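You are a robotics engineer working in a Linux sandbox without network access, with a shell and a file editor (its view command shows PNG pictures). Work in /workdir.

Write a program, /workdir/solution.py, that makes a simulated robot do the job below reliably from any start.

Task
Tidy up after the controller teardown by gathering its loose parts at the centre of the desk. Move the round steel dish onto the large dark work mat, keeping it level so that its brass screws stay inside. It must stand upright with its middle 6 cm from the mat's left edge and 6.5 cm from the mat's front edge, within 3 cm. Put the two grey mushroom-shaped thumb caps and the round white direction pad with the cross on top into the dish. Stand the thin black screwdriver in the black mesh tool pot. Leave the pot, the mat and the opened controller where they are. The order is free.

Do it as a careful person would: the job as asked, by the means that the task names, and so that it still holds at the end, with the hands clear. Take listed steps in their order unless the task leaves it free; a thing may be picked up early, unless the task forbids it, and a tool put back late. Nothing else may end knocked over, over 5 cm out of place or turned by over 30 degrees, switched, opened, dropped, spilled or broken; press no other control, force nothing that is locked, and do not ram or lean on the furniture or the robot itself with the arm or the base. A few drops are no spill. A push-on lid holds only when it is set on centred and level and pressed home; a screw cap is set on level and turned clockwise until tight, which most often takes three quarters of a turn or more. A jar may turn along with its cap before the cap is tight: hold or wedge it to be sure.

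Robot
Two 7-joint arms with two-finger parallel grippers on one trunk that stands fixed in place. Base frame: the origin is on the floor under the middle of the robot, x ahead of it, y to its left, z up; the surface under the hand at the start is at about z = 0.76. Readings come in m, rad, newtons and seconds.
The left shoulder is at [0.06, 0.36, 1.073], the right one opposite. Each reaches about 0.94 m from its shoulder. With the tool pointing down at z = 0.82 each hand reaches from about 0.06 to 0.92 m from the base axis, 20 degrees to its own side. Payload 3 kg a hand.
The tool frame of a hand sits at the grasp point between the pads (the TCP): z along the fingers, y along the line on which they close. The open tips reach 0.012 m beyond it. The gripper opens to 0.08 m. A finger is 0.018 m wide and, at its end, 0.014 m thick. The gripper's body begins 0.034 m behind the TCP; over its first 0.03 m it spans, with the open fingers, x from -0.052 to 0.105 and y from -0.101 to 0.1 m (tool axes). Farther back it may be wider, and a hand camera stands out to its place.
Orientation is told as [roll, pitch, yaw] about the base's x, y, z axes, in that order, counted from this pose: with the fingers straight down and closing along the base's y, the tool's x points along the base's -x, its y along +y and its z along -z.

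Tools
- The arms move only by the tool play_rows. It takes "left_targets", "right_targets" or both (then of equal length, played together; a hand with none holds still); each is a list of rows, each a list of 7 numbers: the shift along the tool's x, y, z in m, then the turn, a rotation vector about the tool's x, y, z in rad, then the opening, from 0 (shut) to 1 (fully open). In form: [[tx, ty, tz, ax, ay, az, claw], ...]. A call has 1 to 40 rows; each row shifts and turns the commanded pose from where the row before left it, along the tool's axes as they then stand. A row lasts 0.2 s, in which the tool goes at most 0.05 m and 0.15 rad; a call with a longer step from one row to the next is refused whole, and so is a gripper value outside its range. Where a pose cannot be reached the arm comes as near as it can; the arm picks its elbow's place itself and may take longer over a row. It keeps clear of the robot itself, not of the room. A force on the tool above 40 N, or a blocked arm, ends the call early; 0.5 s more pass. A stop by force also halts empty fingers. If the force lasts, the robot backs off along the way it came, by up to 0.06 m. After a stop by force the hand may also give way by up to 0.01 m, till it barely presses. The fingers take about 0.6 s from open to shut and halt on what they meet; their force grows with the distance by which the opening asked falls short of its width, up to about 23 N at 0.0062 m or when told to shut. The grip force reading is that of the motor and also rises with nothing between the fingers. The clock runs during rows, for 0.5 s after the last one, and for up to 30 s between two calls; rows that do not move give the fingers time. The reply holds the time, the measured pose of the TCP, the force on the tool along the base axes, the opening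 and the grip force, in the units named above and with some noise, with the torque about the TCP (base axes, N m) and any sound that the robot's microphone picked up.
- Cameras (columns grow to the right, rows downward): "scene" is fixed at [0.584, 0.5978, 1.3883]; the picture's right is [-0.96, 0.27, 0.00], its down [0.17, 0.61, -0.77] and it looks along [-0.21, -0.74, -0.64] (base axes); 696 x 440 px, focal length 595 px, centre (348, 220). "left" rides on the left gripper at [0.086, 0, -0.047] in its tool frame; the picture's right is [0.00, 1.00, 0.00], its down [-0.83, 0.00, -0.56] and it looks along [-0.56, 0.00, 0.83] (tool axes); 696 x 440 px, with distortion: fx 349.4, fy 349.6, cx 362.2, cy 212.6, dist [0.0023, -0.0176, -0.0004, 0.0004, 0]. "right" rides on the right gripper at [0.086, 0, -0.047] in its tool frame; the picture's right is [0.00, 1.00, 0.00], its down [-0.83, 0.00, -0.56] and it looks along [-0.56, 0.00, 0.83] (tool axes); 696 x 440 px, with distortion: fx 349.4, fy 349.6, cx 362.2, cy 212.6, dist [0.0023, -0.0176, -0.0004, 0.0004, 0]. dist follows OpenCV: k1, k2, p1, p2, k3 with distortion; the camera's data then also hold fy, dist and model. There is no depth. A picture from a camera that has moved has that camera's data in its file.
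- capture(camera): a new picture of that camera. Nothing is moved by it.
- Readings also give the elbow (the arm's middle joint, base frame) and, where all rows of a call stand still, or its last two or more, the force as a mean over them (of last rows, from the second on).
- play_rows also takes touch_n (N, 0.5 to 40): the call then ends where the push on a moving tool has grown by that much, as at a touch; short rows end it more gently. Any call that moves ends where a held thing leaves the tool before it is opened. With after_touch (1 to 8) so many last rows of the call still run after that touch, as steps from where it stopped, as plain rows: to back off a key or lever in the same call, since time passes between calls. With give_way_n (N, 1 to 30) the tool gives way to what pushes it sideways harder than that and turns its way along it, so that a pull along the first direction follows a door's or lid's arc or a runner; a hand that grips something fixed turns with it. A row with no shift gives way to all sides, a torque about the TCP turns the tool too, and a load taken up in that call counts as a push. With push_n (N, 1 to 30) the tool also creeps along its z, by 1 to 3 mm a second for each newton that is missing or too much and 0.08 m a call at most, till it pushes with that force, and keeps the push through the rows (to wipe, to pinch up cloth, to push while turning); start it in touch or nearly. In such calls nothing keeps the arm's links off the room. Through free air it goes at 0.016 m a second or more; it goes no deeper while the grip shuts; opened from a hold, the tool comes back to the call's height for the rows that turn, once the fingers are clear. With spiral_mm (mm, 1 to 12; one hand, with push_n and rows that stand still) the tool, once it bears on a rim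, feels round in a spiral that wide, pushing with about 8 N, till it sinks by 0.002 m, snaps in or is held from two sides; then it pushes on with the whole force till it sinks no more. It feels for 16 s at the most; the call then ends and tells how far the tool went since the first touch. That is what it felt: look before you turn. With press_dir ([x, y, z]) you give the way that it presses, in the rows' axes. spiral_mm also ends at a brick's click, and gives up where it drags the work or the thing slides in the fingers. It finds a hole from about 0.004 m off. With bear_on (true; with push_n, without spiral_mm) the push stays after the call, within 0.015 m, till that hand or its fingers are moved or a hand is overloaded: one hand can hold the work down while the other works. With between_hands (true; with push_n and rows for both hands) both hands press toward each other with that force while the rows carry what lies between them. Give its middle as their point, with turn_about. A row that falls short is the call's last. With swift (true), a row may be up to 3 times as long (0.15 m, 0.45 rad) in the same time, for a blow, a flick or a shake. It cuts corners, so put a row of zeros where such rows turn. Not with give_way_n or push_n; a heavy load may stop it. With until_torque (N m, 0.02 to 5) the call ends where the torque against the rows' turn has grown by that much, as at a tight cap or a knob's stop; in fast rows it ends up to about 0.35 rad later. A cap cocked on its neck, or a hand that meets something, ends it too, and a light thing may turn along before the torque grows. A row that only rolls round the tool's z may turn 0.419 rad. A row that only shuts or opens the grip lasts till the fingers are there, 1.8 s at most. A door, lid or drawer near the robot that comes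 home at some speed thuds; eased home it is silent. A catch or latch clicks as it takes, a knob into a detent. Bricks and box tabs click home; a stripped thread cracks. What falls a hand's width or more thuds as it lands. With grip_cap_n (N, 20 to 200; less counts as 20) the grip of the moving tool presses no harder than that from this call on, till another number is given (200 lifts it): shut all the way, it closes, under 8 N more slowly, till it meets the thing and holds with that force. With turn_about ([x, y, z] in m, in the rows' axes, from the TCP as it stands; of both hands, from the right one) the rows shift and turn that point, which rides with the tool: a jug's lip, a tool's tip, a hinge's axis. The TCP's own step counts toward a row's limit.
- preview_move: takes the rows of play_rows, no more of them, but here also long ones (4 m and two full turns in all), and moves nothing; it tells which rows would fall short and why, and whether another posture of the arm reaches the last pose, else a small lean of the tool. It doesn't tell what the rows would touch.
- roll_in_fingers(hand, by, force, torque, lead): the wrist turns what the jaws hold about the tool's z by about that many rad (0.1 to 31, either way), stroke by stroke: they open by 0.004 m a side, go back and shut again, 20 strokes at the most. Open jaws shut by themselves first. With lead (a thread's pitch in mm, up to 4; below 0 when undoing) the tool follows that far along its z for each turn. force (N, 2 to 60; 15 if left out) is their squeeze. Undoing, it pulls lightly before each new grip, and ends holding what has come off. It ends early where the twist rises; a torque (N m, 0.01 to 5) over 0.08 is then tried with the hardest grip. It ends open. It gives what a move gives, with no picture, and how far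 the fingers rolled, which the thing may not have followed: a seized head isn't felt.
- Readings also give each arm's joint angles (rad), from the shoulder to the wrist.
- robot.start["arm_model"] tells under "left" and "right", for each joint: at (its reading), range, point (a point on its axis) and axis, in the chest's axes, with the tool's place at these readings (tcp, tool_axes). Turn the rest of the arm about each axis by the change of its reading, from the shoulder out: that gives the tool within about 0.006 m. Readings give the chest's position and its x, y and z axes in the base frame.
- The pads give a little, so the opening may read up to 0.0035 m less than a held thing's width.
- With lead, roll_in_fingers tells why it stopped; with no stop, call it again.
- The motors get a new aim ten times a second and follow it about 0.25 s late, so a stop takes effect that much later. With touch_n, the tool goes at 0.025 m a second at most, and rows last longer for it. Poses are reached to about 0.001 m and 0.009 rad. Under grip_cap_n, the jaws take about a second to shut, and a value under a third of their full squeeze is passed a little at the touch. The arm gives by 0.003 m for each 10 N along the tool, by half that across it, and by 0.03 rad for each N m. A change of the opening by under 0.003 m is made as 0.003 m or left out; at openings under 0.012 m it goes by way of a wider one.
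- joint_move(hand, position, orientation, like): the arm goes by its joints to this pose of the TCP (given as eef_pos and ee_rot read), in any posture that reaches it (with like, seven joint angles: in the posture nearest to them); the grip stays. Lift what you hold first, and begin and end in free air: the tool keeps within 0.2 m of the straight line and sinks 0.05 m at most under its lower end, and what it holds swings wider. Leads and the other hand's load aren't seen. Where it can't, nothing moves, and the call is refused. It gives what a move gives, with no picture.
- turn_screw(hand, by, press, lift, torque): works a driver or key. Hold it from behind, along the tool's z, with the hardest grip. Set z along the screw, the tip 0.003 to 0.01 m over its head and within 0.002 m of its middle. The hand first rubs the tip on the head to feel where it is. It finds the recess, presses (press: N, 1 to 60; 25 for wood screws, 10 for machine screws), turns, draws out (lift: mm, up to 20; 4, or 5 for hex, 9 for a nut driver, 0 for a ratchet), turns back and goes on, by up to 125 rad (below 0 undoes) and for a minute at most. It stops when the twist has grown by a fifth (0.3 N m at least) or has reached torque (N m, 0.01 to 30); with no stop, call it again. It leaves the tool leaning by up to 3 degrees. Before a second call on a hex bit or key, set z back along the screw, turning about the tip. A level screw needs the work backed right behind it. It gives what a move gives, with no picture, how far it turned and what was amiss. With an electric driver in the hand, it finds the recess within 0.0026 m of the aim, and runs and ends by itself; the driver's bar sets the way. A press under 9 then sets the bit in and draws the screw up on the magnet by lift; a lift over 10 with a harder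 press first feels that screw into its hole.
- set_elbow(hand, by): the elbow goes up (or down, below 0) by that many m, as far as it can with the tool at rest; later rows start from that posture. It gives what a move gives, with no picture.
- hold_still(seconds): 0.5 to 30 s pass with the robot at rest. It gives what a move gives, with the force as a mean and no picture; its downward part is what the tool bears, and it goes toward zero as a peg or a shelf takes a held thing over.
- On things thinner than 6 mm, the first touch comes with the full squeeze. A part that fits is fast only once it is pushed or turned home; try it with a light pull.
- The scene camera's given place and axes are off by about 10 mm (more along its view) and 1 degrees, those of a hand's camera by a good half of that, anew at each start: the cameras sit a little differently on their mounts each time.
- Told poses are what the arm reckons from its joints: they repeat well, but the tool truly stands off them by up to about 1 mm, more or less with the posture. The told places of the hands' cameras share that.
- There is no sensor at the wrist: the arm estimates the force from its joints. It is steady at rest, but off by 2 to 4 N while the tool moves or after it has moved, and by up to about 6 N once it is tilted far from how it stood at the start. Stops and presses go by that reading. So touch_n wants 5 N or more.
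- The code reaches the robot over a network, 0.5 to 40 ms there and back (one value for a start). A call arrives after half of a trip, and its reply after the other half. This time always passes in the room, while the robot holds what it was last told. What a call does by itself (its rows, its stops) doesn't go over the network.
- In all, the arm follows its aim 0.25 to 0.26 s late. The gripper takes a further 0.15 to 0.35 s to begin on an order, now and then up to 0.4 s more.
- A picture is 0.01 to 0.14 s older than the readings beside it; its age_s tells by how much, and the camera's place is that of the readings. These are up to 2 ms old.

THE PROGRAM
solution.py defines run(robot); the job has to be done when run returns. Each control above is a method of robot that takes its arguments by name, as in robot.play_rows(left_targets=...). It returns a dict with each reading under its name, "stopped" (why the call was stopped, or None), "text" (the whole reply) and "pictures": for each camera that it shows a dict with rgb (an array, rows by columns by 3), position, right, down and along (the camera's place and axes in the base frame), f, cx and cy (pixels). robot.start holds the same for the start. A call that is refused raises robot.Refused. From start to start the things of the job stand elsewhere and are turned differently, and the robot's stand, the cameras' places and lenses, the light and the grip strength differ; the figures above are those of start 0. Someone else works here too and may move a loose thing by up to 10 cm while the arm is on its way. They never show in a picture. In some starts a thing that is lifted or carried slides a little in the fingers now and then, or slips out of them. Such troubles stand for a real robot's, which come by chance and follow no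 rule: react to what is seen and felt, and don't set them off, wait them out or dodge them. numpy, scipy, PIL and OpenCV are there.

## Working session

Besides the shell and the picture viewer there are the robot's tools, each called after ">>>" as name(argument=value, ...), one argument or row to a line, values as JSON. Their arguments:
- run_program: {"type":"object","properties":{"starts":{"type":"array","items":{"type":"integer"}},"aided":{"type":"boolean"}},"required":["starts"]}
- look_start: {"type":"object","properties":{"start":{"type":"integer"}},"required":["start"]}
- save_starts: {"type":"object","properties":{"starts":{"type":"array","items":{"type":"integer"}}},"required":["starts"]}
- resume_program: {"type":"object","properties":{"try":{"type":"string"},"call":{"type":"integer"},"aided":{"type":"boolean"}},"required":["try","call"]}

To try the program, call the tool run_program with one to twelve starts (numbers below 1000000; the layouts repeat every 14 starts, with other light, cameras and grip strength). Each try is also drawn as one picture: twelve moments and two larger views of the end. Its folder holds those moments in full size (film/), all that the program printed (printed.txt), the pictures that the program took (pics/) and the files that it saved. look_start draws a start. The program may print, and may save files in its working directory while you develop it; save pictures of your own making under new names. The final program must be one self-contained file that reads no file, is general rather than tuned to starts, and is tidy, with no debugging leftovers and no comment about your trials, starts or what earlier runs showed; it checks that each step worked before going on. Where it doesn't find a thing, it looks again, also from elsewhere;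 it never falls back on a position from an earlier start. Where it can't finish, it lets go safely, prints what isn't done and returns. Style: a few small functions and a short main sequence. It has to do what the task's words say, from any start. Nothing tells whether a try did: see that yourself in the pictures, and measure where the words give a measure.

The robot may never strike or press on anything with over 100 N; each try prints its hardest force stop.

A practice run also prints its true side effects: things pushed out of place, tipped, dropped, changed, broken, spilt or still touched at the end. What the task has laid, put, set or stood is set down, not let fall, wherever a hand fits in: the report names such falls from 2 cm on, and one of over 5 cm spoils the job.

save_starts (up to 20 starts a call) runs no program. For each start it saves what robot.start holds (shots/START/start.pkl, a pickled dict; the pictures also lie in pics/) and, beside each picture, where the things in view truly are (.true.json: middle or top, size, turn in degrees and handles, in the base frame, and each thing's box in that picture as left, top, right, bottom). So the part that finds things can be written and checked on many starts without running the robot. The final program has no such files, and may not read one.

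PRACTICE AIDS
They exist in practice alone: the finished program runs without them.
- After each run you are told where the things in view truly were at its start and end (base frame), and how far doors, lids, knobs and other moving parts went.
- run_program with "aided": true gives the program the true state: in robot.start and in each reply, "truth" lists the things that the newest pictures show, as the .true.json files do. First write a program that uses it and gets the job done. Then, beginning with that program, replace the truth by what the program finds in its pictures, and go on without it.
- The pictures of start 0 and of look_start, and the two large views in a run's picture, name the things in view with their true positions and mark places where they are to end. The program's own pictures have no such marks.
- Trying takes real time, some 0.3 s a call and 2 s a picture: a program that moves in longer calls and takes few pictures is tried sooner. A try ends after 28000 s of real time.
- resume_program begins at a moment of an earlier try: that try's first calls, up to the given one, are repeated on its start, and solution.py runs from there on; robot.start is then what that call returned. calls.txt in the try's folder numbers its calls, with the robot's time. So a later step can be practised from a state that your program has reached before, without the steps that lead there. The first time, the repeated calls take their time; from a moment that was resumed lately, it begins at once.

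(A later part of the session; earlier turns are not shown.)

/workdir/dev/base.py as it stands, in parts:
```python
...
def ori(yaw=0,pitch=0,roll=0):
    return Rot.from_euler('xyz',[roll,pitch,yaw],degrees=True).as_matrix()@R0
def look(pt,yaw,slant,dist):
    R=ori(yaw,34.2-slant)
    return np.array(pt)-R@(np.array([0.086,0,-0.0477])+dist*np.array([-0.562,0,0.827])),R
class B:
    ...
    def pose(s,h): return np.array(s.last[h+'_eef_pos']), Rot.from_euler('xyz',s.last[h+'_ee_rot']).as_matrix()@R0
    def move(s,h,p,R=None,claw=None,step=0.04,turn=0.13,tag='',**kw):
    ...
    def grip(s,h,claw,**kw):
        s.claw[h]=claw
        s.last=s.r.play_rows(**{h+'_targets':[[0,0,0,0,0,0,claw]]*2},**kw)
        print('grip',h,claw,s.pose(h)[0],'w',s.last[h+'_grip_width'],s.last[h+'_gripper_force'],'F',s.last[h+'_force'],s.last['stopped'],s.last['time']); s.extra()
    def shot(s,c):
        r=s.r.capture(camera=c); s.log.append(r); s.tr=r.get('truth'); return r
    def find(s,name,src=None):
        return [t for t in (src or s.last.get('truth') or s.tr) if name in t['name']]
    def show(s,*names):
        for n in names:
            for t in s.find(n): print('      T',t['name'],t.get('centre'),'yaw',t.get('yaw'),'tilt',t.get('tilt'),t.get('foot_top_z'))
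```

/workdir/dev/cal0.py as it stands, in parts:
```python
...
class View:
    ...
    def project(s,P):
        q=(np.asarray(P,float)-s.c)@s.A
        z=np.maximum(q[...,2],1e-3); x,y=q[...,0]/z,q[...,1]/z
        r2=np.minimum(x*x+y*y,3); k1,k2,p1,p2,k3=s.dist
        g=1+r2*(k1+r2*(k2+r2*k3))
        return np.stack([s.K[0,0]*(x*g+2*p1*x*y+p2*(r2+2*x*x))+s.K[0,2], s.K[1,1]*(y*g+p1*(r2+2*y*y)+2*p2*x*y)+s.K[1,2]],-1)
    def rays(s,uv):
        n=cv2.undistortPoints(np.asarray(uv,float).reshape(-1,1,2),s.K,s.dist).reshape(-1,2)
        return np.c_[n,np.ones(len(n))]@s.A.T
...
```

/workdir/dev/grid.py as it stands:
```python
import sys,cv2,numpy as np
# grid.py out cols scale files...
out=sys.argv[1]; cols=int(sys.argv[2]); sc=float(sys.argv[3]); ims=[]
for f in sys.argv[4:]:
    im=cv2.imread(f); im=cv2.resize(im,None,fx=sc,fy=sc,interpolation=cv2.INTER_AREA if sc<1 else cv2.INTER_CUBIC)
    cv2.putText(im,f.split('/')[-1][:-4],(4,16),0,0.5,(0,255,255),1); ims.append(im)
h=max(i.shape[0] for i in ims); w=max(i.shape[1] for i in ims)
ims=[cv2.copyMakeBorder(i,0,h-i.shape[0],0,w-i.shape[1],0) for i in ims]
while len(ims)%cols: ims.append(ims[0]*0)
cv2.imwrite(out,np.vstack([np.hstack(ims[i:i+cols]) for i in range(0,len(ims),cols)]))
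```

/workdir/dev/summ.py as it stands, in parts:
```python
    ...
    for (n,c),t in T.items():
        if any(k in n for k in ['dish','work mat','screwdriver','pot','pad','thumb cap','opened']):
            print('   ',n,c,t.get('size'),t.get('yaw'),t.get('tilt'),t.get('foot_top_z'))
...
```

View /workdir/dev/g.png

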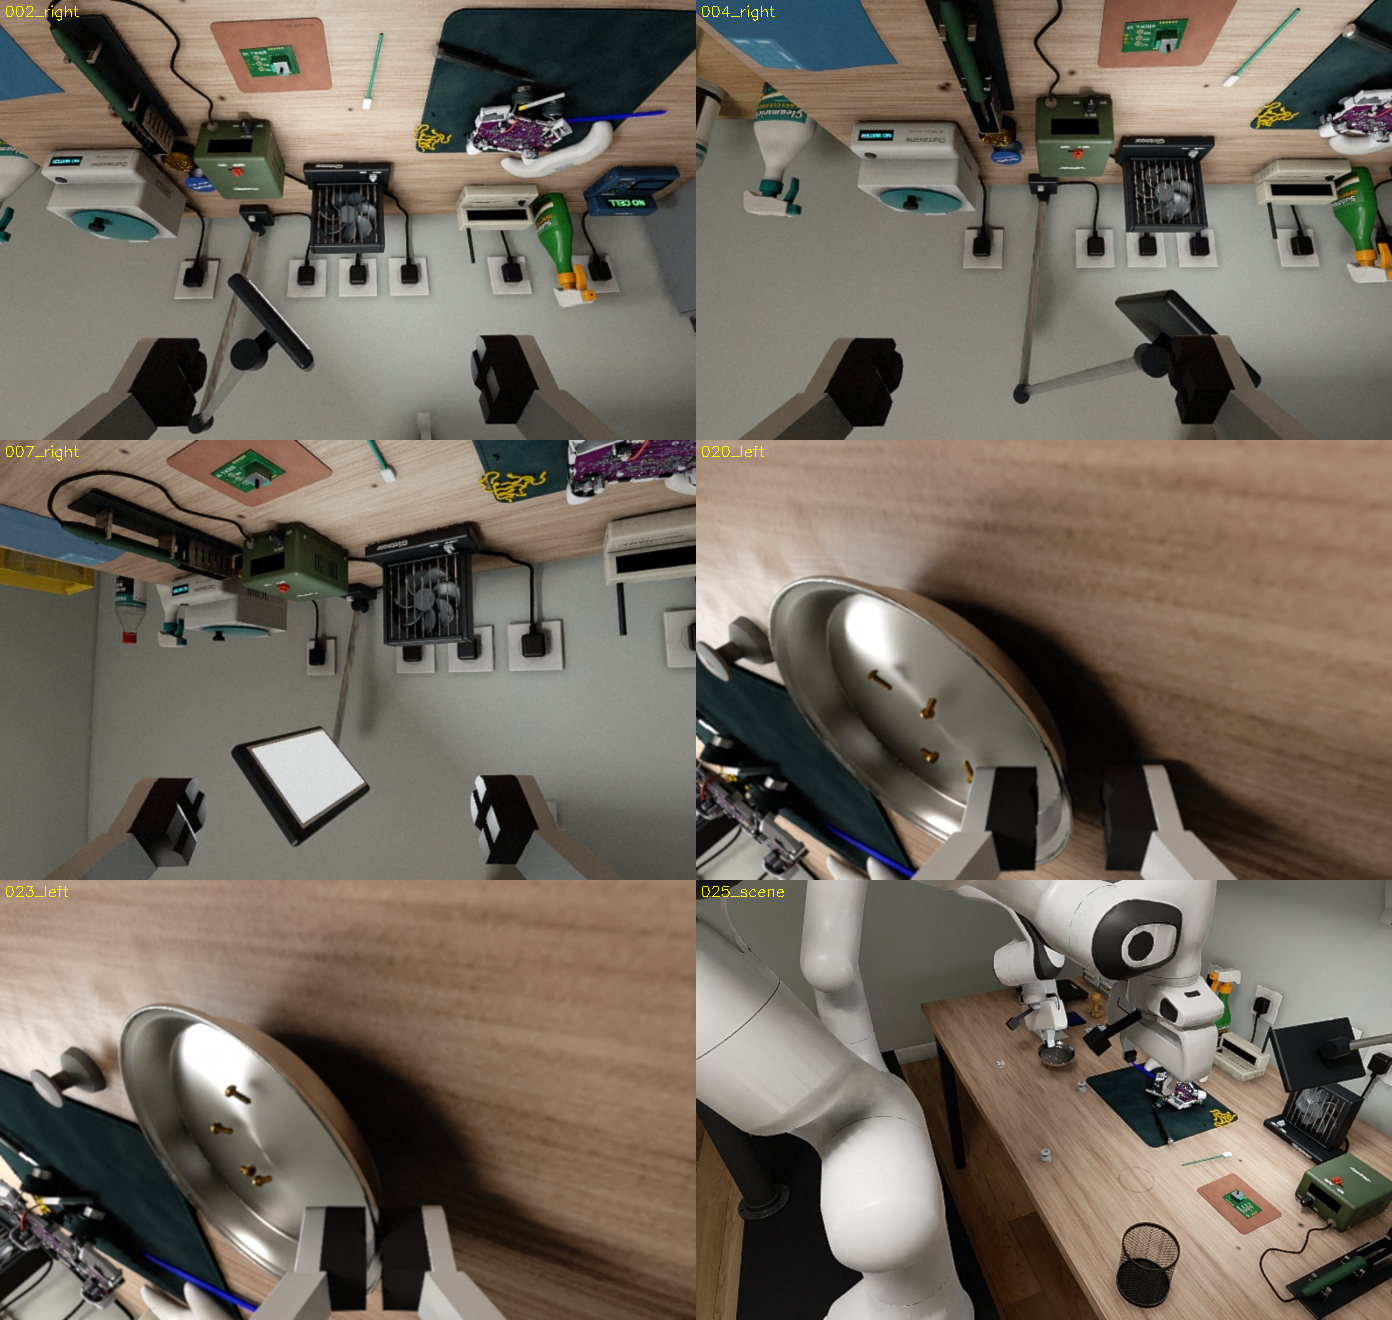

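```bash
cd /workdir; cat > dev/meas2.py <<'E'
import sys; sys.path.insert(0,'dev')
from cal0 import *
V=[View(r['pictures']['right']) for r in pickle.load(open('runs/004_start4/log.pkl','rb'))[:3]]
def tri(*obs):
    A=np.zeros((3,3));b=np.zeros(3)
    for i,uv in obs:
        d=V[i].rays([uv])[0];d=d/np.linalg.norm(d);M=np.eye(3)-np.outer(d,d);A+=M;b+=M@V[i].c
    p=np.linalg.solve(A,b); return p-[0.578,0.097,0],[np.round(V[i].project(p)-uv) for i,uv in obs]
print('rel. to mat front-left corner')
print('near bottom',tri((0,(234,279)),(1,(476,294)),(2,(238,310))))
print('near top',tri((0,(308,364)),(1,(560,378)),(2,(297,402))))
print('far bottom',tri((1,(422,300)),(2,(322,290))))
print('knuckle',tri((0,(250,353)),(1,(458,360))))
E
python3 dev/meas2.py
cat dev/base.py > solution.py; cat >> solution.py <<'E'
def run(robot):
    b=B(robot)
    b.move('left',[0.45,0.3,1.05],ori())
    b.move('right',[0.5,-0.2,1.0],ori()); b.shot('scene'); b.shot('right')
    T=b.tr+robot.start['truth']
    sd=b.find('screwdriver',T)[0]; pot=np.array(b.find('tool pot',T)[0]['centre'])
    a=np.radians(sd['yaw']-90); d=np.array([np.cos(a),np.sin(a),0]); print(d)
    al=30
    R=ori(np.degrees(a)-180,al); print(R)
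    g=np.array(sd['centre'])-d*0.046; g[2]=0.763+0.016
    b.move('right',g+[0,0,0.12],R,claw=0.5); b.shot('right')
    b.move('right',g+[0,0,0.04],R); b.shot('right')
    b.move('right',g,R,step=0.005,touch_n=8); b.shot('right'); b.show('screwdriver')
    b.grip('right',0); b.show('screwdriver'); b.shot('right')
    b.move('right',g+[0,0,0.04],R,step=0.01); b.show('screwdriver'); b.shot('right')
    sd=b.find('screwdriver')[0]; p,Rm=b.pose('right'); c=np.array(sd['centre']); tip=Rm.T@(c+d*0.066-p); print('tip',tip)
    b.move('right',g+[-0.08,0.02,0.2],R); b.shot('right')
    yaw=-150
    R2=ori(np.degrees(a)-180,al-90)
    b.move('right',g+[-0.12,0.02,0.23],R2); b.show('screwdriver'); b.shot('right'); b.shot('scene')
    top=pot*[1,1,0]+[0,0,0.875]
    b.move('right',top-R2@tip,R2); b.show('screwdriver'); b.shot('right'); b.shot('scene')
    b.move('right',top-[0,0,0.1]-R2@tip,R2,step=0.02); b.show('screwdriver','pot'); b.shot('right'); b.shot('scene')
    b.move('right',top-[0,0,0.118]-R2@tip,R2,step=0.003,touch_n=6); b.show('screwdriver','pot'); b.shot('right'); b.shot('scene')
    b.grip('right',0.45); b.show('screwdriver','pot'); b.shot('right')
    p,_=b.pose('right')
    b.move('right',p-0.06*R2[:,2]+[0,0,0.02],R2,step=0.015); b.show('screwdriver','pot'); b.shot('right'); b.shot('scene')
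    b.move('right',[0.4,-0.3,1.05],ori()); b.show('screwdriver','pot')
    dish=np.array(b.find('dish',T)[0]['centre'])
    parts=b.find('direction pad',T)[:1]+b.find('thumb cap',T)[:2]
    for k,t in enumerate(parts):
        c=np.array(t['centre']); R=ori(0)
        h=0.0135 if k==0 else 0.0135
        b.move('left',c*[1,1,0]+[0,0,0.84],R,claw=0.6); b.shot('left')
        b.move('left',c*[1,1,0]+[0,0,0.76+h],R,step=0.01)
        b.grip('left',0); b.shot('left')
        b.move('left',c*[1,1,0]+[0,0,0.83],R,step=0.02); b.show(t['name'])
        a=np.radians(120*k); R=ori([0,-60,60][k]); s=dish*[1,1,0]+0.019*np.array([np.cos(a),np.sin(a),0])
        b.move('left',s+[0,0,0.83],R); b.shot('left')
        b.move('left',s+[0,0,0.773+h+0.002],R,step=0.008); b.show(t['name'])
        b.grip('left',0.4)
        b.move('left',s+[0,0,0.84],R,step=0.02); b.shot('left'); b.show(t['name'],'dish')
    b.move('left',*look(dish,0,0,0.18)); b.shot('left')
    pickle.dump(b.log,open('log.pkl','wb'))
E
```

```text
rel. to mat front-left corner
near bottom (array([ 0.0631, -0.5062,  1.0201]), [array([-1., -2.]), array([1., 3.]), array([ 1., -1.])])
near top (array([ 0.0706, -0.442 ,  1.0854]), [array([-2., -3.]), array([3., 6.]), array([ 2., -4.])])
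far bottom (array([ 0.21  , -0.5248,  1.019 ]), [array([0., 2.]), array([-0., -2.])])
knuckle (array([ 0.1346, -0.5059,  1.0752]), [array([-0.,  0.]), array([ 0., -0.])])
```

>>> run_program(
  starts=[5],
  aided=true,
)

```text
start 5: the program ran to its end; ended at 77 s after 72 calls; force stops 0; side effects: none; picture: runs/005_start5/film.png
truly, at the start (base frame, m): screw dish middle [0.54, 0.341, 0.772], turned -44.0 degrees; black work mat top [0.693, 0.04, 0.763], turned -90.0 degrees; black precision screwdriver middle [0.697, -0.137, 0.769], turned 161.0 degrees; tool pot middle [0.435, -0.306, 0.809], turned -17.0 degrees; white direction pad middle [0.576, -0.065, 0.764], turned 136.0 degrees; used thumb cap middle [0.4, 0.304, 0.77], turned -1.0 degrees; used thumb cap middle [0.45, -0.085, 0.77], turned -129.0 degrees; red battery lead middle [0.764, -0.088, 0.794]; right trigger middle [0.813, -0.127, 0.8], turned to -0.0 degrees (shut 0.0, open 18.0); grey-faced rumble motor middle [0.739, -0.082, 0.772], turned -86.0 degrees; foam swab middle [0.712, -0.275, 0.763], turned -8.0 degrees; opened game controller middle [0.791, -0.072, 0.792], turned -107.0 degrees; pouch battery middle [0.747, -0.055, 0.773], turned -62.0 degrees; right bumper button middle [0.818, -0.122, 0.783], slid to -0.0 (shut 0.0, open 0.001); left motor lead middle [0.771, -0.034, 0.789]; wire clip middle [0.814, -0.2, 0.764], turned -90.0 degrees
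truly, at the end (base frame, m): screw dish middle [0.54, 0.34, 0.772], turned -45.0 degrees; black work mat top [0.693, 0.04, 0.763], turned -90.0 degrees; black precision screwdriver middle [0.436, -0.308, 0.818], turned 105.0 degrees; tool pot middle [0.435, -0.307, 0.809], turned -17.0 degrees; white direction pad middle [0.559, 0.339, 0.78], turned 149.0 degrees; used thumb cap middle [0.53, 0.358, 0.784], turned -62.0 degrees; used thumb cap middle [0.532, 0.325, 0.784], turned -68.0 degrees; brass screw middle [0.551, 0.348, 0.775], turned -84.0 degrees; brass screw middle [0.548, 0.352, 0.775], turned -74.0 degrees; brass screw middle [0.548, 0.318, 0.776], turned -21.0 degrees; brass screw middle [0.528, 0.338, 0.775], turned -70.0 degrees; repair card middle [0.66, 0.38, 0.76], turned -86.0 degrees; blue cell pack middle [0.813, 0.306, 0.765], turned -95.0 degrees; black cell pack middle [0.855, 0.31, 0.765], turned -84.0 degrees; blue pry tool middle [0.791, 0.07, 0.764], turned -83.0 degrees; charge key middle [0.946, 0.184, 0.787], slid to -0.0 (shut 0.0, open 0.002)
truly, parts that move: right trigger turns from 0 (shut) to 18 (open) degrees: -0 at the start, -0 to -0 on the way, -0 at the end; right bumper button slides from 0 (shut) to 1 (open) mm: -0 at the start, -0 to -0 on the way, -0 at the end; gold reset button slides from 0 (shut) to 1 (open) mm: -0 at the start, -0 to -0 on the way, -0 at the end; right paddle microswitch button slides from 0 (shut) to 1 (open) mm: -0 at the start, -0 to -0 on the way, -0 at the end; right trigger microswitch button slides from 0 (shut) to 1 (open) mm: -0 at the start, -0 to -0 on the way, -0 at the end; inner thumbstick turns from 0 (shut) to 22 (open) degrees: 0 at the start, 0 to 0 on the way, 0 at the end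; outer thumbstick turns from 0 (shut) to 22 (open) degrees: 0 at the start, 0 to 0 on the way, 0 at the end; parts scale tare button slides from 0 (shut) to 2 (open) mm: -0 at the start, -0 to -0 on the way, -0 at the end
umb cap [0.399, 0.305, 0.826] yaw -1.0 tilt 2 [0.815, 0.836]
      T used thumb cap [0.45, -0.085, 0.77] yaw -129.0 tilt 0 [0.76, 0.78]
 left at [0.5316 0.356  0.8311] err [ 0.0011 -0.0015  0.0011] [0.003 0.002 0.003] None w 0.0093 F [-0.2, 0.5, 0.2] 55.5
 left at [0.5299 0.3574 0.7893] err [-0.0006 -0.0001  0.0008] [ 0.003  0.002 -0.007] None w 0.0093 F [0.2, 1.1, 0.7] 57.3
      T used thumb cap [0.53, 0.358, 0.785] yaw -62.0 tilt 2 [0.775, 0.796]
      T used thumb cap [0.45, -0.085, 0.77] yaw -129.0 tilt 0 [0.76, 0.78]
grip left 0.4 [0.53   0.3573 0.789 ] w 0.0323 0.0 F [0.3, 0.9, 0.4] None 58.6
 left at [0.5295 0.3578 0.839 ] err [-0.001   0.0003 -0.001 ] [0.    0.    0.002] None w 0.0323 F [-1.3, -0.5, -0.2] 59.8
      T used thumb cap [0.53, 0.358, 0.784] yaw -62.0 tilt 0 [0.774, 0.794]
      T used thumb cap [0.45, -0.085, 0.77] yaw -129.0 tilt 0 [0.76, 0.78]
      T screw dish [0.54, 0.34, 0.772] yaw -45.0 tilt 0 [0.76, 0.784]
 left at [ 0.4506 -0.0849  0.8374] err [ 0.0006  0.0001 -0.0026] [0.007 0.004 0.004] None w 0.0483 F [-0.7, 1.0, -0.4] 62.8
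 left at [ 0.4492 -0.0862  0.775 ] err [-0.0008 -0.0012  0.0015] [-0.002 -0.005 -0.009] None w 0.0483 F [0.2, 1.3, 0.5] 64.8
grip left 0 [ 0.4491 -0.0858  0.7749] w 0.009 39.5 F [0.8, 1.2, 0.9] None 66.3
 left at [ 0.4497 -0.0848  0.8293] err [-0.0003  0.0002 -0.0007] [0.002 0.005 0.   ] None w 0.009 F [-0.7, 0.4, -1.1] 67.5
      T used thumb cap [0.53, 0.358, 0.784] yaw -62.0 tilt 0 [0.774, 0.794]
      T used thumb cap [0.45, -0.085, 0.825] yaw -128.0 tilt 1 [0.814, 0.835]
 left at [0.5297 0.3248 0.8293] err [-0.0008  0.0003 -0.0007] [-0.    -0.007  0.002] None w 0.009 F [-0.1, 0.3, -1.1] 70.2
 left at [0.5303 0.3247 0.7894] err [-0.0002  0.0002  0.0009] [-0.005  0.002 -0.   ] None w 0.009 F [-1.4, 0.4, 3.1] 72.0
      T used thumb cap [0.53, 0.358, 0.784] yaw -62.0 tilt 0 [0.774, 0.795]
      T used thumb cap [0.531, 0.325, 0.784] yaw -68.0 tilt 0 [0.774, 0.795]
grip left 0.4 [0.5306 0.3248 0.7895] w 0.032 0.0 F [-1.2, 0.3, 3.0] None 73.3
 left at [0.5303 0.3248 0.839 ] err [-0.0002  0.0003 -0.001 ] [-0.003  0.002 -0.   ] None w 0.032 F [-1.0, 0.3, -1.2] 74.5
      T used thumb cap [0.53, 0.358, 0.784] yaw -62.0 tilt 0 [0.774, 0.794]
      T used thumb cap [0.532, 0.325, 0.784] yaw -68.0 tilt 0 [0.774, 0.794]
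      T screw dish [0.54, 0.34, 0.772] yaw -45.0 tilt 0 [0.76, 0.784]
 left at [0.5841 0.3415 0.8639] err [-0.0002  0.0005 -0.0003] [-0.    -0.008 -0.004] None w 0.032 F [-1.9, -0.3, 1.5] 77.0
```

```bash
cd /workdir; sed 's/the force on the tool changed by as much as was asked; the commanded pose now lies on the row.s line, as far along as the tool got/TOUCH/' runs/005_start5/printed.txt | head -48 | cut -c1-150; P=runs/005_start5/pics; python3 dev/grid.py dev/g.png 3 0.66 $(ls $P/*_right.png | tail -n +3) $(ls $P/*_scene.png | tail -n 2) $(ls $P/*_left.png | tail -n 1)
```

```text
 left at [0.4494 0.3002 1.0495] err [-0.0006  0.0002 -0.0005] [ 0.     0.    -0.002] None w 0.08 F [-0.1, 0.2, 0.9] 1.5
 right at [ 0.4989 -0.2003  1.0005] err [-0.0011 -0.0003  0.0005] [ 0.002  0.004 -0.003] None w 0.08 F [0.4, -0.2, 2.5] 2.8
[0.3256 0.9455 0.    ]
[[ 0.282   0.9455  0.1628]
 [ 0.8188 -0.3256  0.4728]
 [ 0.5    -0.     -0.866 ]]
 right at [ 0.6829 -0.1802  0.8983] err [ 0.0009  0.0003 -0.0007] [-0.01   0.004 -0.001] None w 0.04 F [-2.0, 0.3, 4.2] 6.5
 right at [ 0.6818 -0.181   0.82  ] err [-0.0002 -0.0005  0.001 ] [ 0.008 -0.001  0.001] None w 0.04 F [-1.7, 0.3, 1.9] 7.5
 right at [ 0.6827 -0.1803  0.7778] err [ 0.0007  0.0002 -0.0012] [-0.003  0.004 -0.007] None w 0.04 F [-0.1, 0.5, 3.5] 9.8
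      T black precision screwdriver [0.697, -0.137, 0.769] yaw 161.0 tilt 90 [0.761, 0.777]
grip right 0 [ 0.6827 -0.1802  0.7779] w 0.0112 39.7 F [0.3, 0.8, 3.1] None 11.4
      T black precision screwdriver [0.697, -0.137, 0.769] yaw 161.0 tilt 90 [0.761, 0.777]
 right at [ 0.6816 -0.1809  0.8185] err [-0.0004 -0.0004 -0.0005] [-0.004 -0.     0.003] None w 0.0112 F [0.4, 1.0, -1.2] 13.0
      T black precision screwdriver [0.696, -0.138, 0.81] yaw 162.0 tilt 90 [0.801, 0.819]
tip [0.0921 0.0002 0.063 ]
 right at [ 0.6012 -0.1599  0.9786] err [-0.0008  0.0006 -0.0004] [0.002 0.004 0.003] None w 0.0112 F [-0.8, -0.6, 0.3] 14.6
 right at [ 0.5622 -0.1603  1.009 ] err [ 0.0002  0.0002 -0.    ] [-0.004 -0.002 -0.006] None w 0.0112 F [-0.5, -2.3, 1.1] 18.3
      T black precision screwdriver [0.559, -0.168, 0.965] yaw 98.0 tilt 0 [0.899, 1.031]
 right at [ 0.4382 -0.2989  0.9862] err [ 0.0006 -0.001  -0.    ] [ 0.006 -0.002 -0.001] None w 0.0112 F [-2.4, 1.3, 1.1] 19.9
      T black precision screwdriver [0.435, -0.307, 0.942] yaw 99.0 tilt 0 [0.876, 1.008]
 right at [ 0.4373 -0.2977  0.8858] err [-0.0003  0.0002 -0.0004] [0.    0.002 0.004] None w 0.0112 F [-2.2, -1.6, 3.5] 21.6
      T black precision screwdriver [0.434, -0.306, 0.841] yaw 98.0 tilt 0 [0.775, 0.907]
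      T tool pot [0.435, -0.306, 0.809] yaw -17.0 tilt 0 [0.76, 0.858]
 right at [ 0.4378 -0.2986  0.8744] err [ 0.0002 -0.0007  0.0062] [-0.001 -0.     0.004] stopped in row 6 (right hand): TOUCH w 0.0112 F [-2.1, -2.2, 
      T black precision screwdriver [0.434, -0.307, 0.83] yaw 98.0 tilt 0 [0.764, 0.896]
      T tool pot [0.435, -0.306, 0.809] yaw -17.0 tilt 0 [0.76, 0.858]
grip right 0.45 [ 0.4379 -0.2986  0.8744] w 0.0362 0.0 F [-2.2, -1.9, 3.0] None 24.6
      T black precision screwdriver [0.436, -0.308, 0.818] yaw 105.0 tilt 35 [0.761, 0.876]
      T tool pot [0.435, -0.307, 0.809] yaw -17.0 tilt 0 [0.76, 0.858]
 right at [ 0.4549 -0.2489  0.9245] err [0.0001 0.0006 0.0001] [ 0.001 -0.     0.005] None w 0.0362 F [-2.2, -3.3, -1.0] 26.2
      T black precision screwdriver [0.436, -0.308, 0.818] yaw 105.0 tilt 35 [0.761, 0.876]
      T tool pot [0.435, -0.307, 0.809] yaw -17.0 tilt 0 [0.76, 0.858]
 right at [ 0.3988 -0.2999  1.0501] err [-0.0012  0.0001  0.0001] [-0.002  0.007 -0.007] None w 0.0362 F [-0.3, 0.1, -0.8] 30.3
      T black precision screwdriver [0.436, -0.308, 0.818] yaw 105.0 tilt 35 [0.761, 0.876]
      T tool pot [0.435, -0.307, 0.809] yaw -17.0 tilt 0 [0.76, 0.858]
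 left at [ 0.5766 -0.0651  0.8416] err [ 0.0006 -0.0001  0.0016] [ 0.     0.    -0.002] None w 0.048 F [-0.8, 0.7, -0.7] 33.8
 left at [ 0.5759 -0.065   0.7731] err [-0.0001  0.     -0.0004] [ 0.002  0.    -0.002] None w 0.048 F [0.2, 0.2, 1.0] 36.5
grip left 0 [ 0.5756 -0.0654  0.7727] w 0.0237 39.5 F [0.4, 1.2, 1.9] None 38.4
 left at [ 0.5753 -0.0651  0.8294] err [-0.0007 -0.0001 -0.0006] [ 0.     0.    -0.002] None w 0.0237 F [0.4, -0.6, -0.9] 39.5
      T white direction pad [0.576, -0.065, 0.821] yaw 150.0 tilt 0 [0.817, 0.826]
 left at [0.56   0.3419 0.831 ] err [0.001  0.0009 0.001 ] [-0.     0.001 -0.003] None w 0.0237 F [0.2, -0.4, 0.0] 42.3
 left at [0.5592 0.3392 0.7884] err [ 0.0002 -0.0018 -0.0001] [ 0.     0.    -0.003] None w 0.0237 F [-2.0, -0.3, 1.9] 44.0
      T white direction pad [0.56, 0.34, 0.78] yaw 150.0 tilt 0 [0.776, 0.784]
grip left 0.4 [0.5591 0.3393 0.7884] w 0.0317 0.0 F [-1.6, -0.2, 0.4] None 45.4
 left at [0.5589 0.3415 0.8394] err [-0.0001  0.0005 -0.0006] [0.    0.    0.005] None w 0.0317 F [0.5, 0.5, -0.1] 46.5
      T white direction pad [0.56, 0.339, 0.78] yaw 149.0 tilt 6 [0.773, 0.786]
      T screw dish [0.541, 0.34, 0.772] yaw -45.0 tilt 0 [0.76, 0.784]
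 left at [0.3999 0.3045 0.84  ] err [-0.0001  0.0005  0.    ] [-0.005  0.002 -0.002] None w 0.0477 F [1.0, 0.2, 1.2] 48.3
```

View /workdir/dev/g.png

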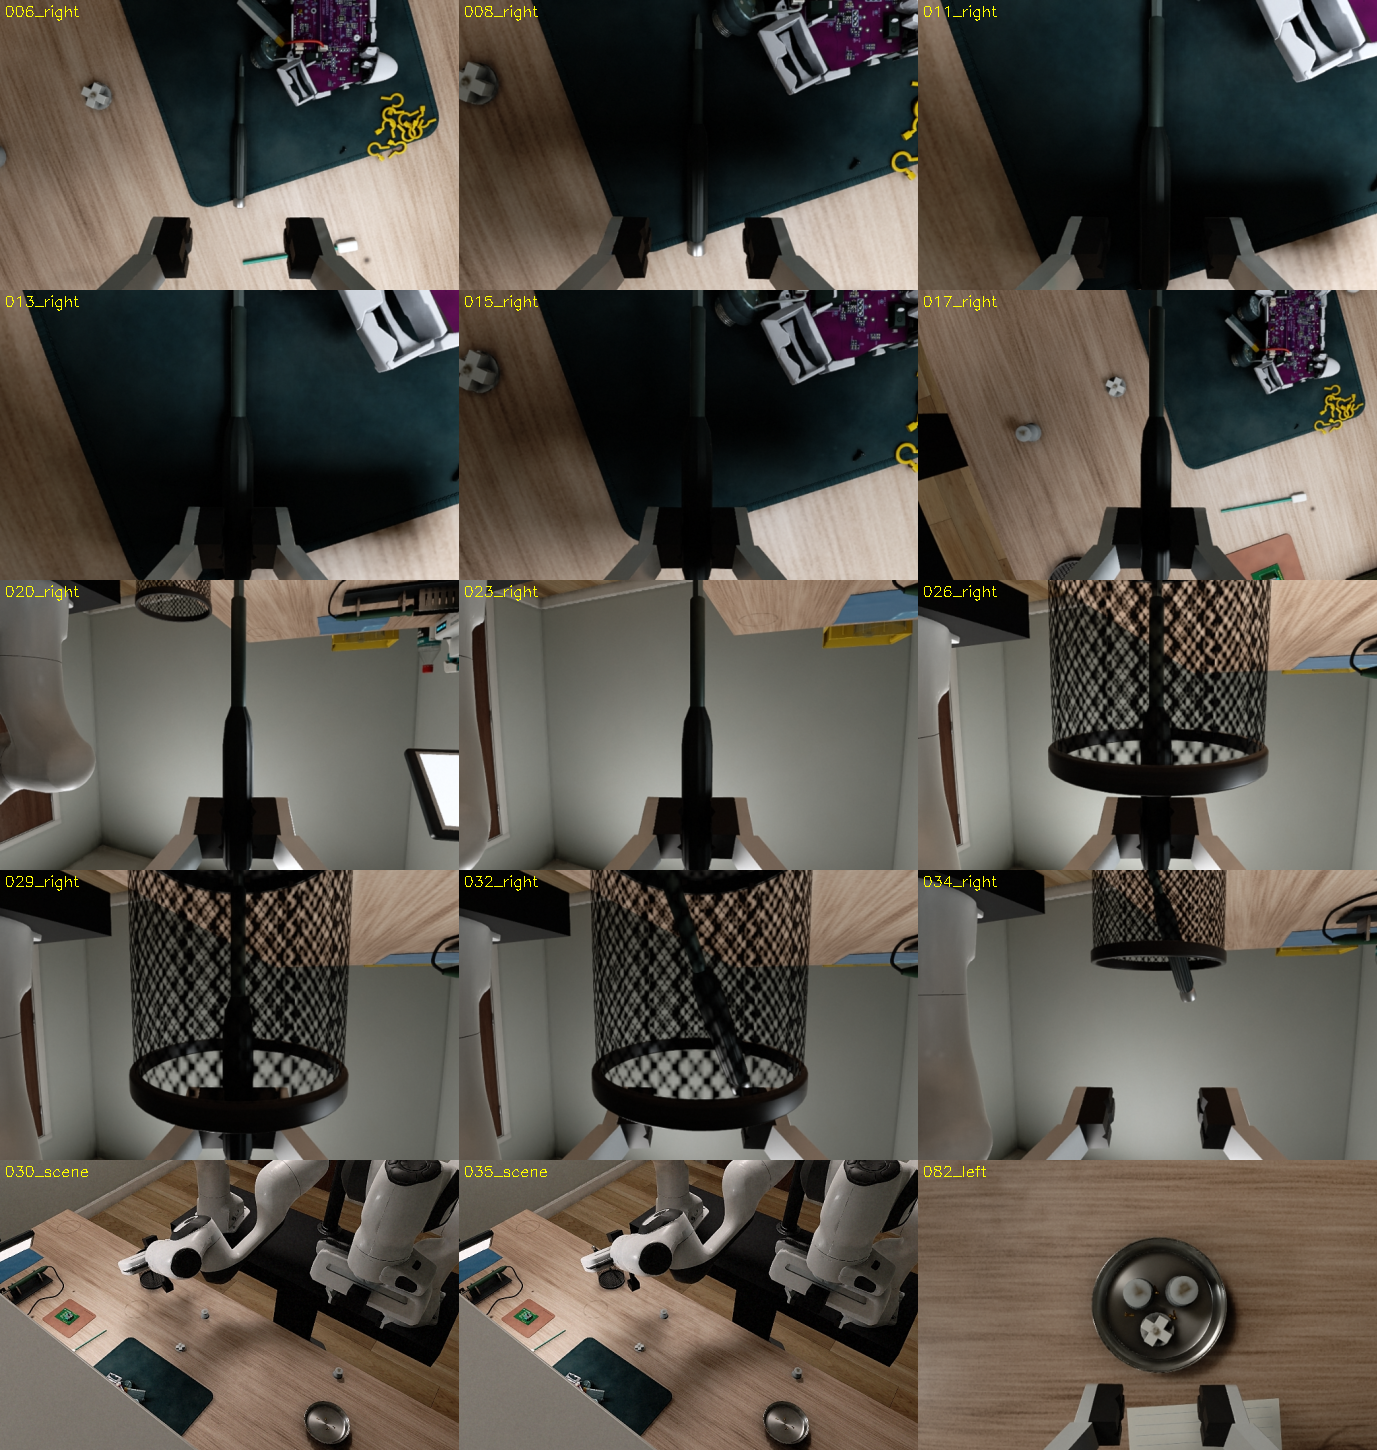

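```bash
cd /workdir; P=runs/005_start5/pics; python3 dev/grid.py dev/g.png 3 0.66 $(ls $P/*_left.png | tail -n +2 | head -12)
```

```text
(no output)
```

View /workdir/dev/g.png

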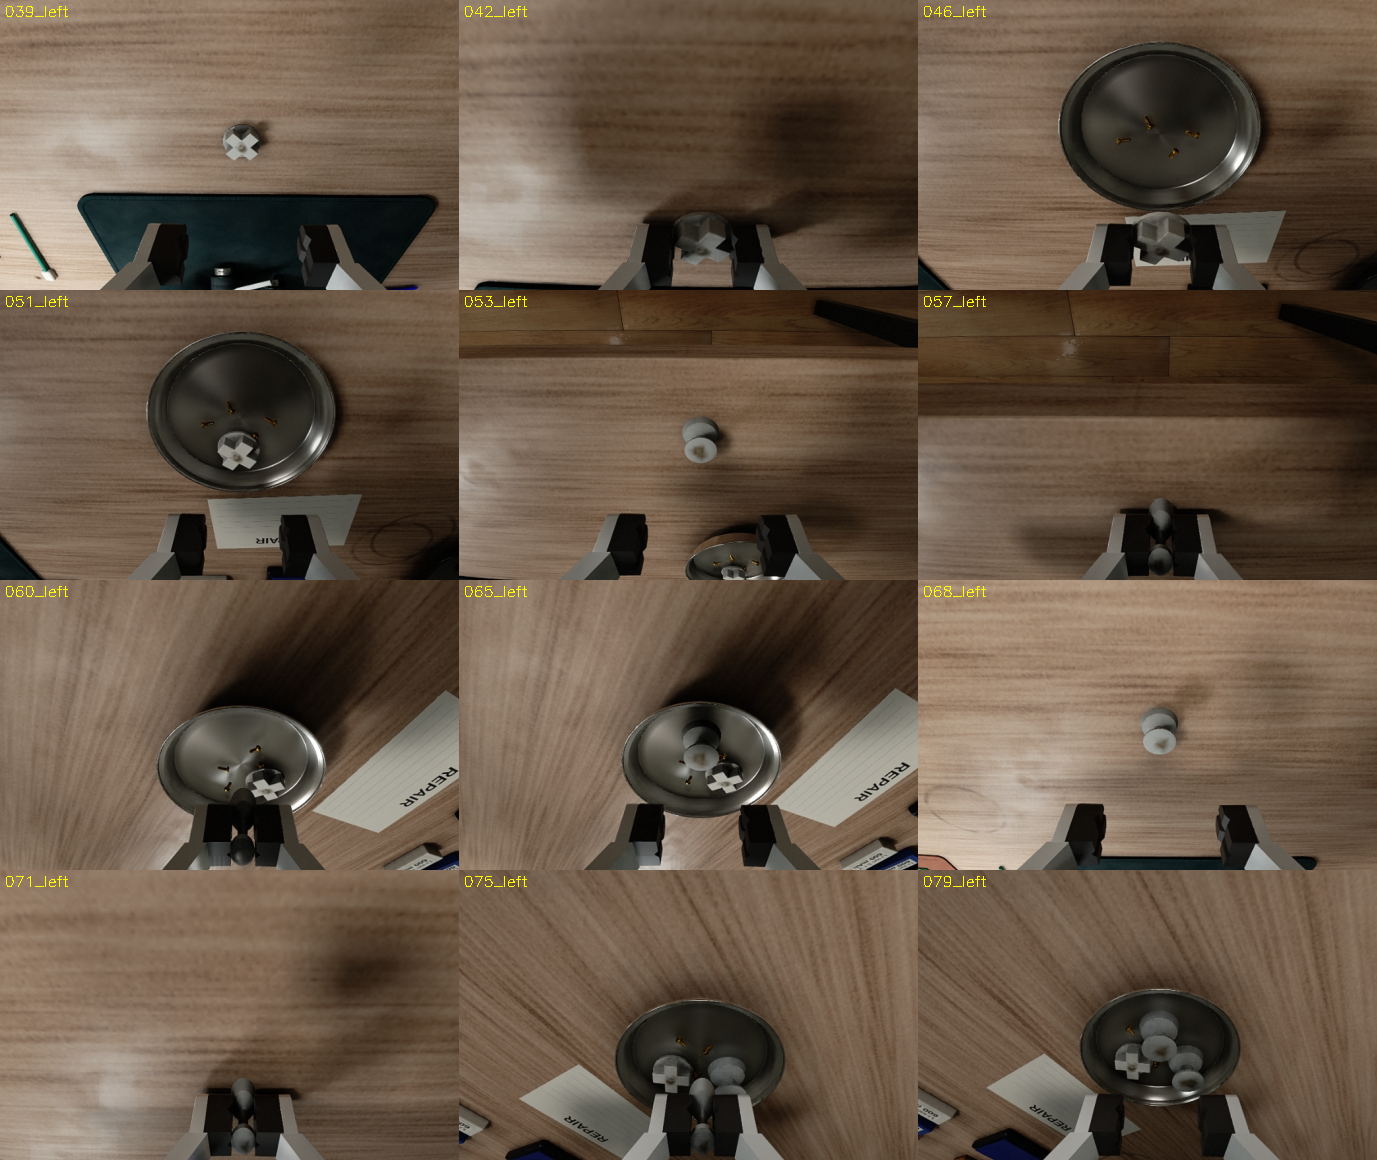

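```bash
cd /workdir; cat > dev/aided1.py <<'E'
import itertools, pickle
import cv2
import numpy as np
from scipy.spatial.transform import Rotation
np.set_printoptions(precision=4, suppress=True, linewidth=200)
DESK = 0.76
UP = np.array([0, 0, 1.0])
LOG = []

def pose_at(point, yaw, pitch=0, roll=0):
    return np.array([*point, roll, pitch, yaw], float)
def axes(pose):
    return Rotation.from_euler("xyz", pose[3:], degrees=True).as_matrix() @ np.diag([-1.0, 1, -1])
def shifted(pose, by):
    return pose + np.r_[by, 0, 0, 0]
def heading(deg):
    return np.array([np.cos(np.radians(deg)), np.sin(np.radians(deg)), 0])
def at(p, z):
    return np.array([p[0], p[1], z])
def viewpoint(target, distance, yaw=0, slant=15):
    pose = pose_at(target, yaw, 34.2 - slant)
    return shifted(pose, -axes(pose) @ (np.array([0.086, 0, -0.0477]) + distance * np.array([-0.562, 0, 0.827])))
def steps(poses, stride, turn):
    path = [poses[0]]
    for a, b in zip(poses, poses[1:]):
        n = int(max(np.linalg.norm((b - a)[:3]) / stride, np.abs(b - a)[3:].sum() / turn)) + 1
        path += list(np.linspace(a, b, n + 1)[1:])
    return path

class Arm:
    def __init__(self, robot, name):
        self.robot, self.name, self.reply, self.claw, self.yaw = robot, name, robot.start, 1.0, 0.0
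    def read(self, key):
        return self.reply[f"{self.name}_{key}"]
    def pose(self):
        pose = np.r_[self.read("eef_pos"), np.degrees(self.read("ee_rot"))]
        pose[5] += 360 * round((self.yaw - pose[5]) / 360)
        return pose
    def rows(self, path):
        return [[*map(float, axes(a).T @ (b - a)[:3]), *map(float, Rotation.from_matrix(axes(a).T @ axes(b)).as_rotvec()), self.claw] for a, b in zip(path, path[1:])]
    def move(self, *poses, stride=0.04, turn=8, opening=None, tag='', **options):
        if opening is not None: self.claw = opening / 0.08
        rows = self.rows(steps([self.pose(), *poses], stride, turn))
        for i in range(0, len(rows), 40):
            self.reply = self.robot.play_rows(**{self.name + "_targets": rows[i:i + 40]}, **options)
            if self.reply["stopped"]: break
        self.yaw = poses[-1][5]
        self.note(tag, self.pose() - poses[-1])
        return not self.reply["stopped"]
    def grip(self, opening, **options):
        self.claw = opening / 0.08
        self.reply = self.robot.play_rows(**{self.name + "_targets": [[0, 0, 0, 0, 0, 0, self.claw]] * 2}, **options)
        self.note(f'grip {opening}')
    def note(self, tag, err=None):
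        r = self.reply
        bad = err is not None and (np.abs(err[:3]).max() > 0.004 or np.abs(err[3:]).max() > 1.5)
        print(f"{r['time']:.1f} {self.name} {tag} p", self.pose().round(3), 'w', self.read('grip_width'), self.read('gripper_force'), 'Fz', self.read('force')[2], f'ERR {err.round(3)}' if bad else '', r['stopped'] or '',
              {k: v for k, v in r.items() if not any(x in k for x in ['left_', 'right_', 'chest', 'time', 'text', 'stopped', 'truth', 'pictures', 'joints allow'])} or '')
        watch(r, self)
    def look(self, tag):
        r = self.robot.capture(camera=self.name)
        watch(r, self)
        LOG.append(dict(tag=tag, hand=self.name, pic=r['pictures'][self.name], truth={k: dict(v) for k, v in TRUE.items()}, pose=self.pose(), width=self.read('grip_width')))

TRUE = {}
def watch(r, arm=None):
    new = {}
    caps = [t for t in r['truth'] if 'thumb cap' in t['name']]
    for key, name in dict(dish='screw dish', mat='black work mat', driver='precision screwdriver', pot='tool pot', pad='direction pad').items():
        for t in r['truth']:
            if name in t['name']: new[key] = t
    if len(caps) == 2: new['cap0'], new['cap1'] = caps
    elif caps:
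        ks = [k for k in ('cap0', 'cap1') if k in TRUE]
        new[min(ks, key=lambda k: np.linalg.norm(np.subtract(TRUE[k]['centre'], caps[0]['centre']))) if len(ks) == 2 else 'cap%d' % len(ks)] = caps[0]
    for k, t in new.items():
        if k in TRUE and 'centre' in t and (np.linalg.norm(np.subtract(t['centre'], TRUE[k]['centre'])) > 0.0025 or abs(t['tilt'] - TRUE[k]['tilt']) > 2):
            p = arm.pose()
            print('        T', k, t['centre'], 'yaw', t['yaw'], 'tilt', t['tilt'], 'in tool', (axes(p).T @ (t['centre'] - p[:3])).round(4))
        TRUE[k] = t
def where(k): return np.array(TRUE[k]['centre'])

def survey(arm, y):
    spot = np.array([0.51, y, DESK])
    arm.move(pose_at([0.45, y, 1.1], 0), tag='home')
    for yaw, slant, dist in ((0, 8, 0.40), (55, 36, 0.34), (-55, 36, 0.34)):
        arm.move(viewpoint(spot, dist, yaw, slant), tag='survey'); arm.look('survey')

def run(robot):
    left, right = Arm(robot, 'left'), Arm(robot, 'right')
    watch(robot.start)
    right.move(pose_at([0.45, -0.28, 1.1], 0))
    survey(left, 0.2); left.move(pose_at([0.42, 0.35, 1.1], 0))
    survey(right, -0.2)
    try:
        driver(right)
        right.move(pose_at([0.35, -0.42, 1.08], 0), tag='park')
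        for k, key in enumerate(['pad', 'cap0', 'cap1']): part(left, key, k)
        dish(left)
    finally:
        pickle.dump(LOG, open('log.pkl', 'wb'))

def driver(arm):
    for attempt in range(3):
        arm.move(viewpoint(at(where('pot'), DESK + 0.05), 0.27, 0, 15), tag='pot'); arm.look('pot')
        arm.move(viewpoint(where('driver'), 0.24, 0, 25), tag='driver'); arm.look('driver')
        for again in range(3):
            c = where('driver'); a = TRUE['driver']['yaw'] - 90; d = heading(a)
            yaw = (a - 180 + 145) % 360 - 145
            g = pose_at(at(c - 0.049 * d, 0.779), yaw, 30)
            arm.move(shifted(g, [0, 0, 0.085]), opening=0.04, tag='hover'); arm.look('driver hover')
            if np.linalg.norm(where('driver') - c) < 0.004: break
        arm.move(shifted(g, [0, 0, 0.02])); arm.move(g, stride=0.005, touch_n=8, tag='down'); arm.grip(0)
        tip = axes(arm.pose()).T @ (c + 0.066 * d - arm.pose()[:3])
        if not arm.move(shifted(g, [0, 0, 0.03]), stride=0.015, tag='lift') or arm.read('grip_width') < 0.005: arm.grip(0.04); arm.move(pose_at(at(arm.pose(), 0.95), yaw)); continue
        pot = where('pot')
        def holding(point, pitch):
            p = pose_at(point, yaw, pitch); return shifted(p, -axes(p) @ tip)
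        ok = arm.move(shifted(g, [-0.04, 0.02, 0.13]), pose_at(at(pot - 0.04 * d, 0.97), yaw, 30), tag='carry'); arm.look('pot held')
        ok = ok and arm.move(holding(at(pot, 0.88), -60), tag='upright'); arm.look('upright')
        ok = ok and arm.move(holding(at(pot, 0.83), -60), holding(at(pot - 0.012 * d, 0.78), -49), stride=0.02, tag='insert'); arm.look('insert')
        if not ok: arm.grip(0.04); arm.move(pose_at(at(arm.pose(), 1.0), yaw)); continue
        arm.move(holding(at(pot - 0.012 * d, 0.757), -49), stride=0.003, touch_n=6, tag='touch')
        arm.grip(0.022)
        p = arm.pose(); arm.move(shifted(p, -0.06 * axes(p)[:, 2] + 0.02 * UP), stride=0.015, tag='back'); arm.look('released')
        arm.move(shifted(arm.pose(), 0.06 * UP), viewpoint(at(where('pot'), DESK + 0.05), 0.27, 0, 15), tag='check'); arm.look('pot check')
        return

def part(arm, key, k):
    for attempt in range(3):
        for again in range(3):
            c = where(key); pot = where('pot'); v = c - pot
            yaw = 0 if np.linalg.norm(v[:2]) > 0.2 else (np.degrees(np.arctan2(v[1], v[0])) + 180 + 225) % 360 - 225
            g = pose_at(at(c, DESK + (0.0135 if key == 'pad' else 0.0135 + 0.004 * (k - 1))), yaw)
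            arm.move(pose_at(at(arm.pose(), 0.93), arm.pose()[5]), viewpoint(c, 0.24, 0, 20), opening=0.05, tag='over ' + key); arm.look('over ' + key)
            arm.move(pose_at(at(c, 0.92), yaw), pose_at(at(c, 0.84), yaw), tag='hover'); arm.look('hover ' + key)
            if np.linalg.norm(where(key) - c) < 0.004: break
        arm.move(g, stride=0.012, tag='down')
        arm.grip([0.0, 0.019, 0.016][k], grip_cap_n=20); arm.look('gripped ' + key)
        a = 150 + [180, 75, -75][k]; syaw = (a + 90) % 180 - 90
        z = 0.815 if np.linalg.norm(v[:2]) > 0.2 else 0.9
        dish = where('dish')
        ok = arm.move(pose_at(at(c, z), yaw), stride=0.02, tag='lift')
        ok = ok and arm.move(pose_at(at(dish + 0.02 * heading(a), z), syaw), pose_at(at(dish + 0.02 * heading(a), 0.825), syaw), tag='carry'); arm.look('dish held')
        if not ok:
            arm.grip(0.05); continue
        s = pose_at(at(where('dish') + 0.02 * heading(a), g[2] + 0.0155), syaw)
        arm.move(pose_at(at(s, 0.815), syaw), s, stride=0.008, tag='place')
        arm.grip(0.032)
        arm.move(pose_at(at(s, 0.85), syaw), stride=0.02, tag='up'); arm.look('placed')
        arm.move(viewpoint(where('dish'), 0.2, 0, 5)); arm.look('dish check')
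        return

def dish(arm):
    goal = np.array(TRUE['mat']['top']) + [-0.003, -0.003, 0]
    for attempt in range(3):
        arm.move(viewpoint(goal, 0.28, 0, 25), tag='mat'); arm.look('mat')
        for again in range(3):
            c = where('dish'); u = heading(150)
            def hold(c, rise, tilt):
                p = pose_at(at(c + 0.0445 * u, DESK + 0.015 + rise), 60, 0, -tilt); return shifted(p, -0.0115 * axes(p)[:, 2])
            g = hold(c, 0, 29); pre = shifted(g, -0.05 * axes(g)[:, 2])
            arm.move(shifted(pre, 0.08 * UP), pre, opening=0.016, tag='pre'); arm.look('dish pre')
            if np.linalg.norm(where('dish') - c) < 0.004: break
        arm.move(g, stride=0.005, touch_n=7, tag='down'); arm.grip(0, grip_cap_n=200)
        ok = arm.move(hold(c, 0.004, 32), hold(c, 0.013, 33), stride=0.003, turn=1, tag='lift'); arm.look('dish lifted')
        ok = ok and arm.move(hold(goal, 0.013, 33), stride=0.015, tag='carry'); arm.look('dish carried')
        ok = ok and arm.move(hold(goal, 0.007, 32), hold(goal, 0.003, 29), stride=0.002, turn=1, tag='set')
        arm.grip(0.016); p = arm.pose(); p = shifted(p, -0.05 * axes(p)[:, 2])
        arm.move(p, stride=0.01, tag='away'); arm.move(shifted(p, 0.08 * UP), viewpoint(where('dish'), 0.24, 0, 20)); arm.look('final')
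        if ok: return
E
cp dev/aided1.py solution.py
```

```text
(no output)
```

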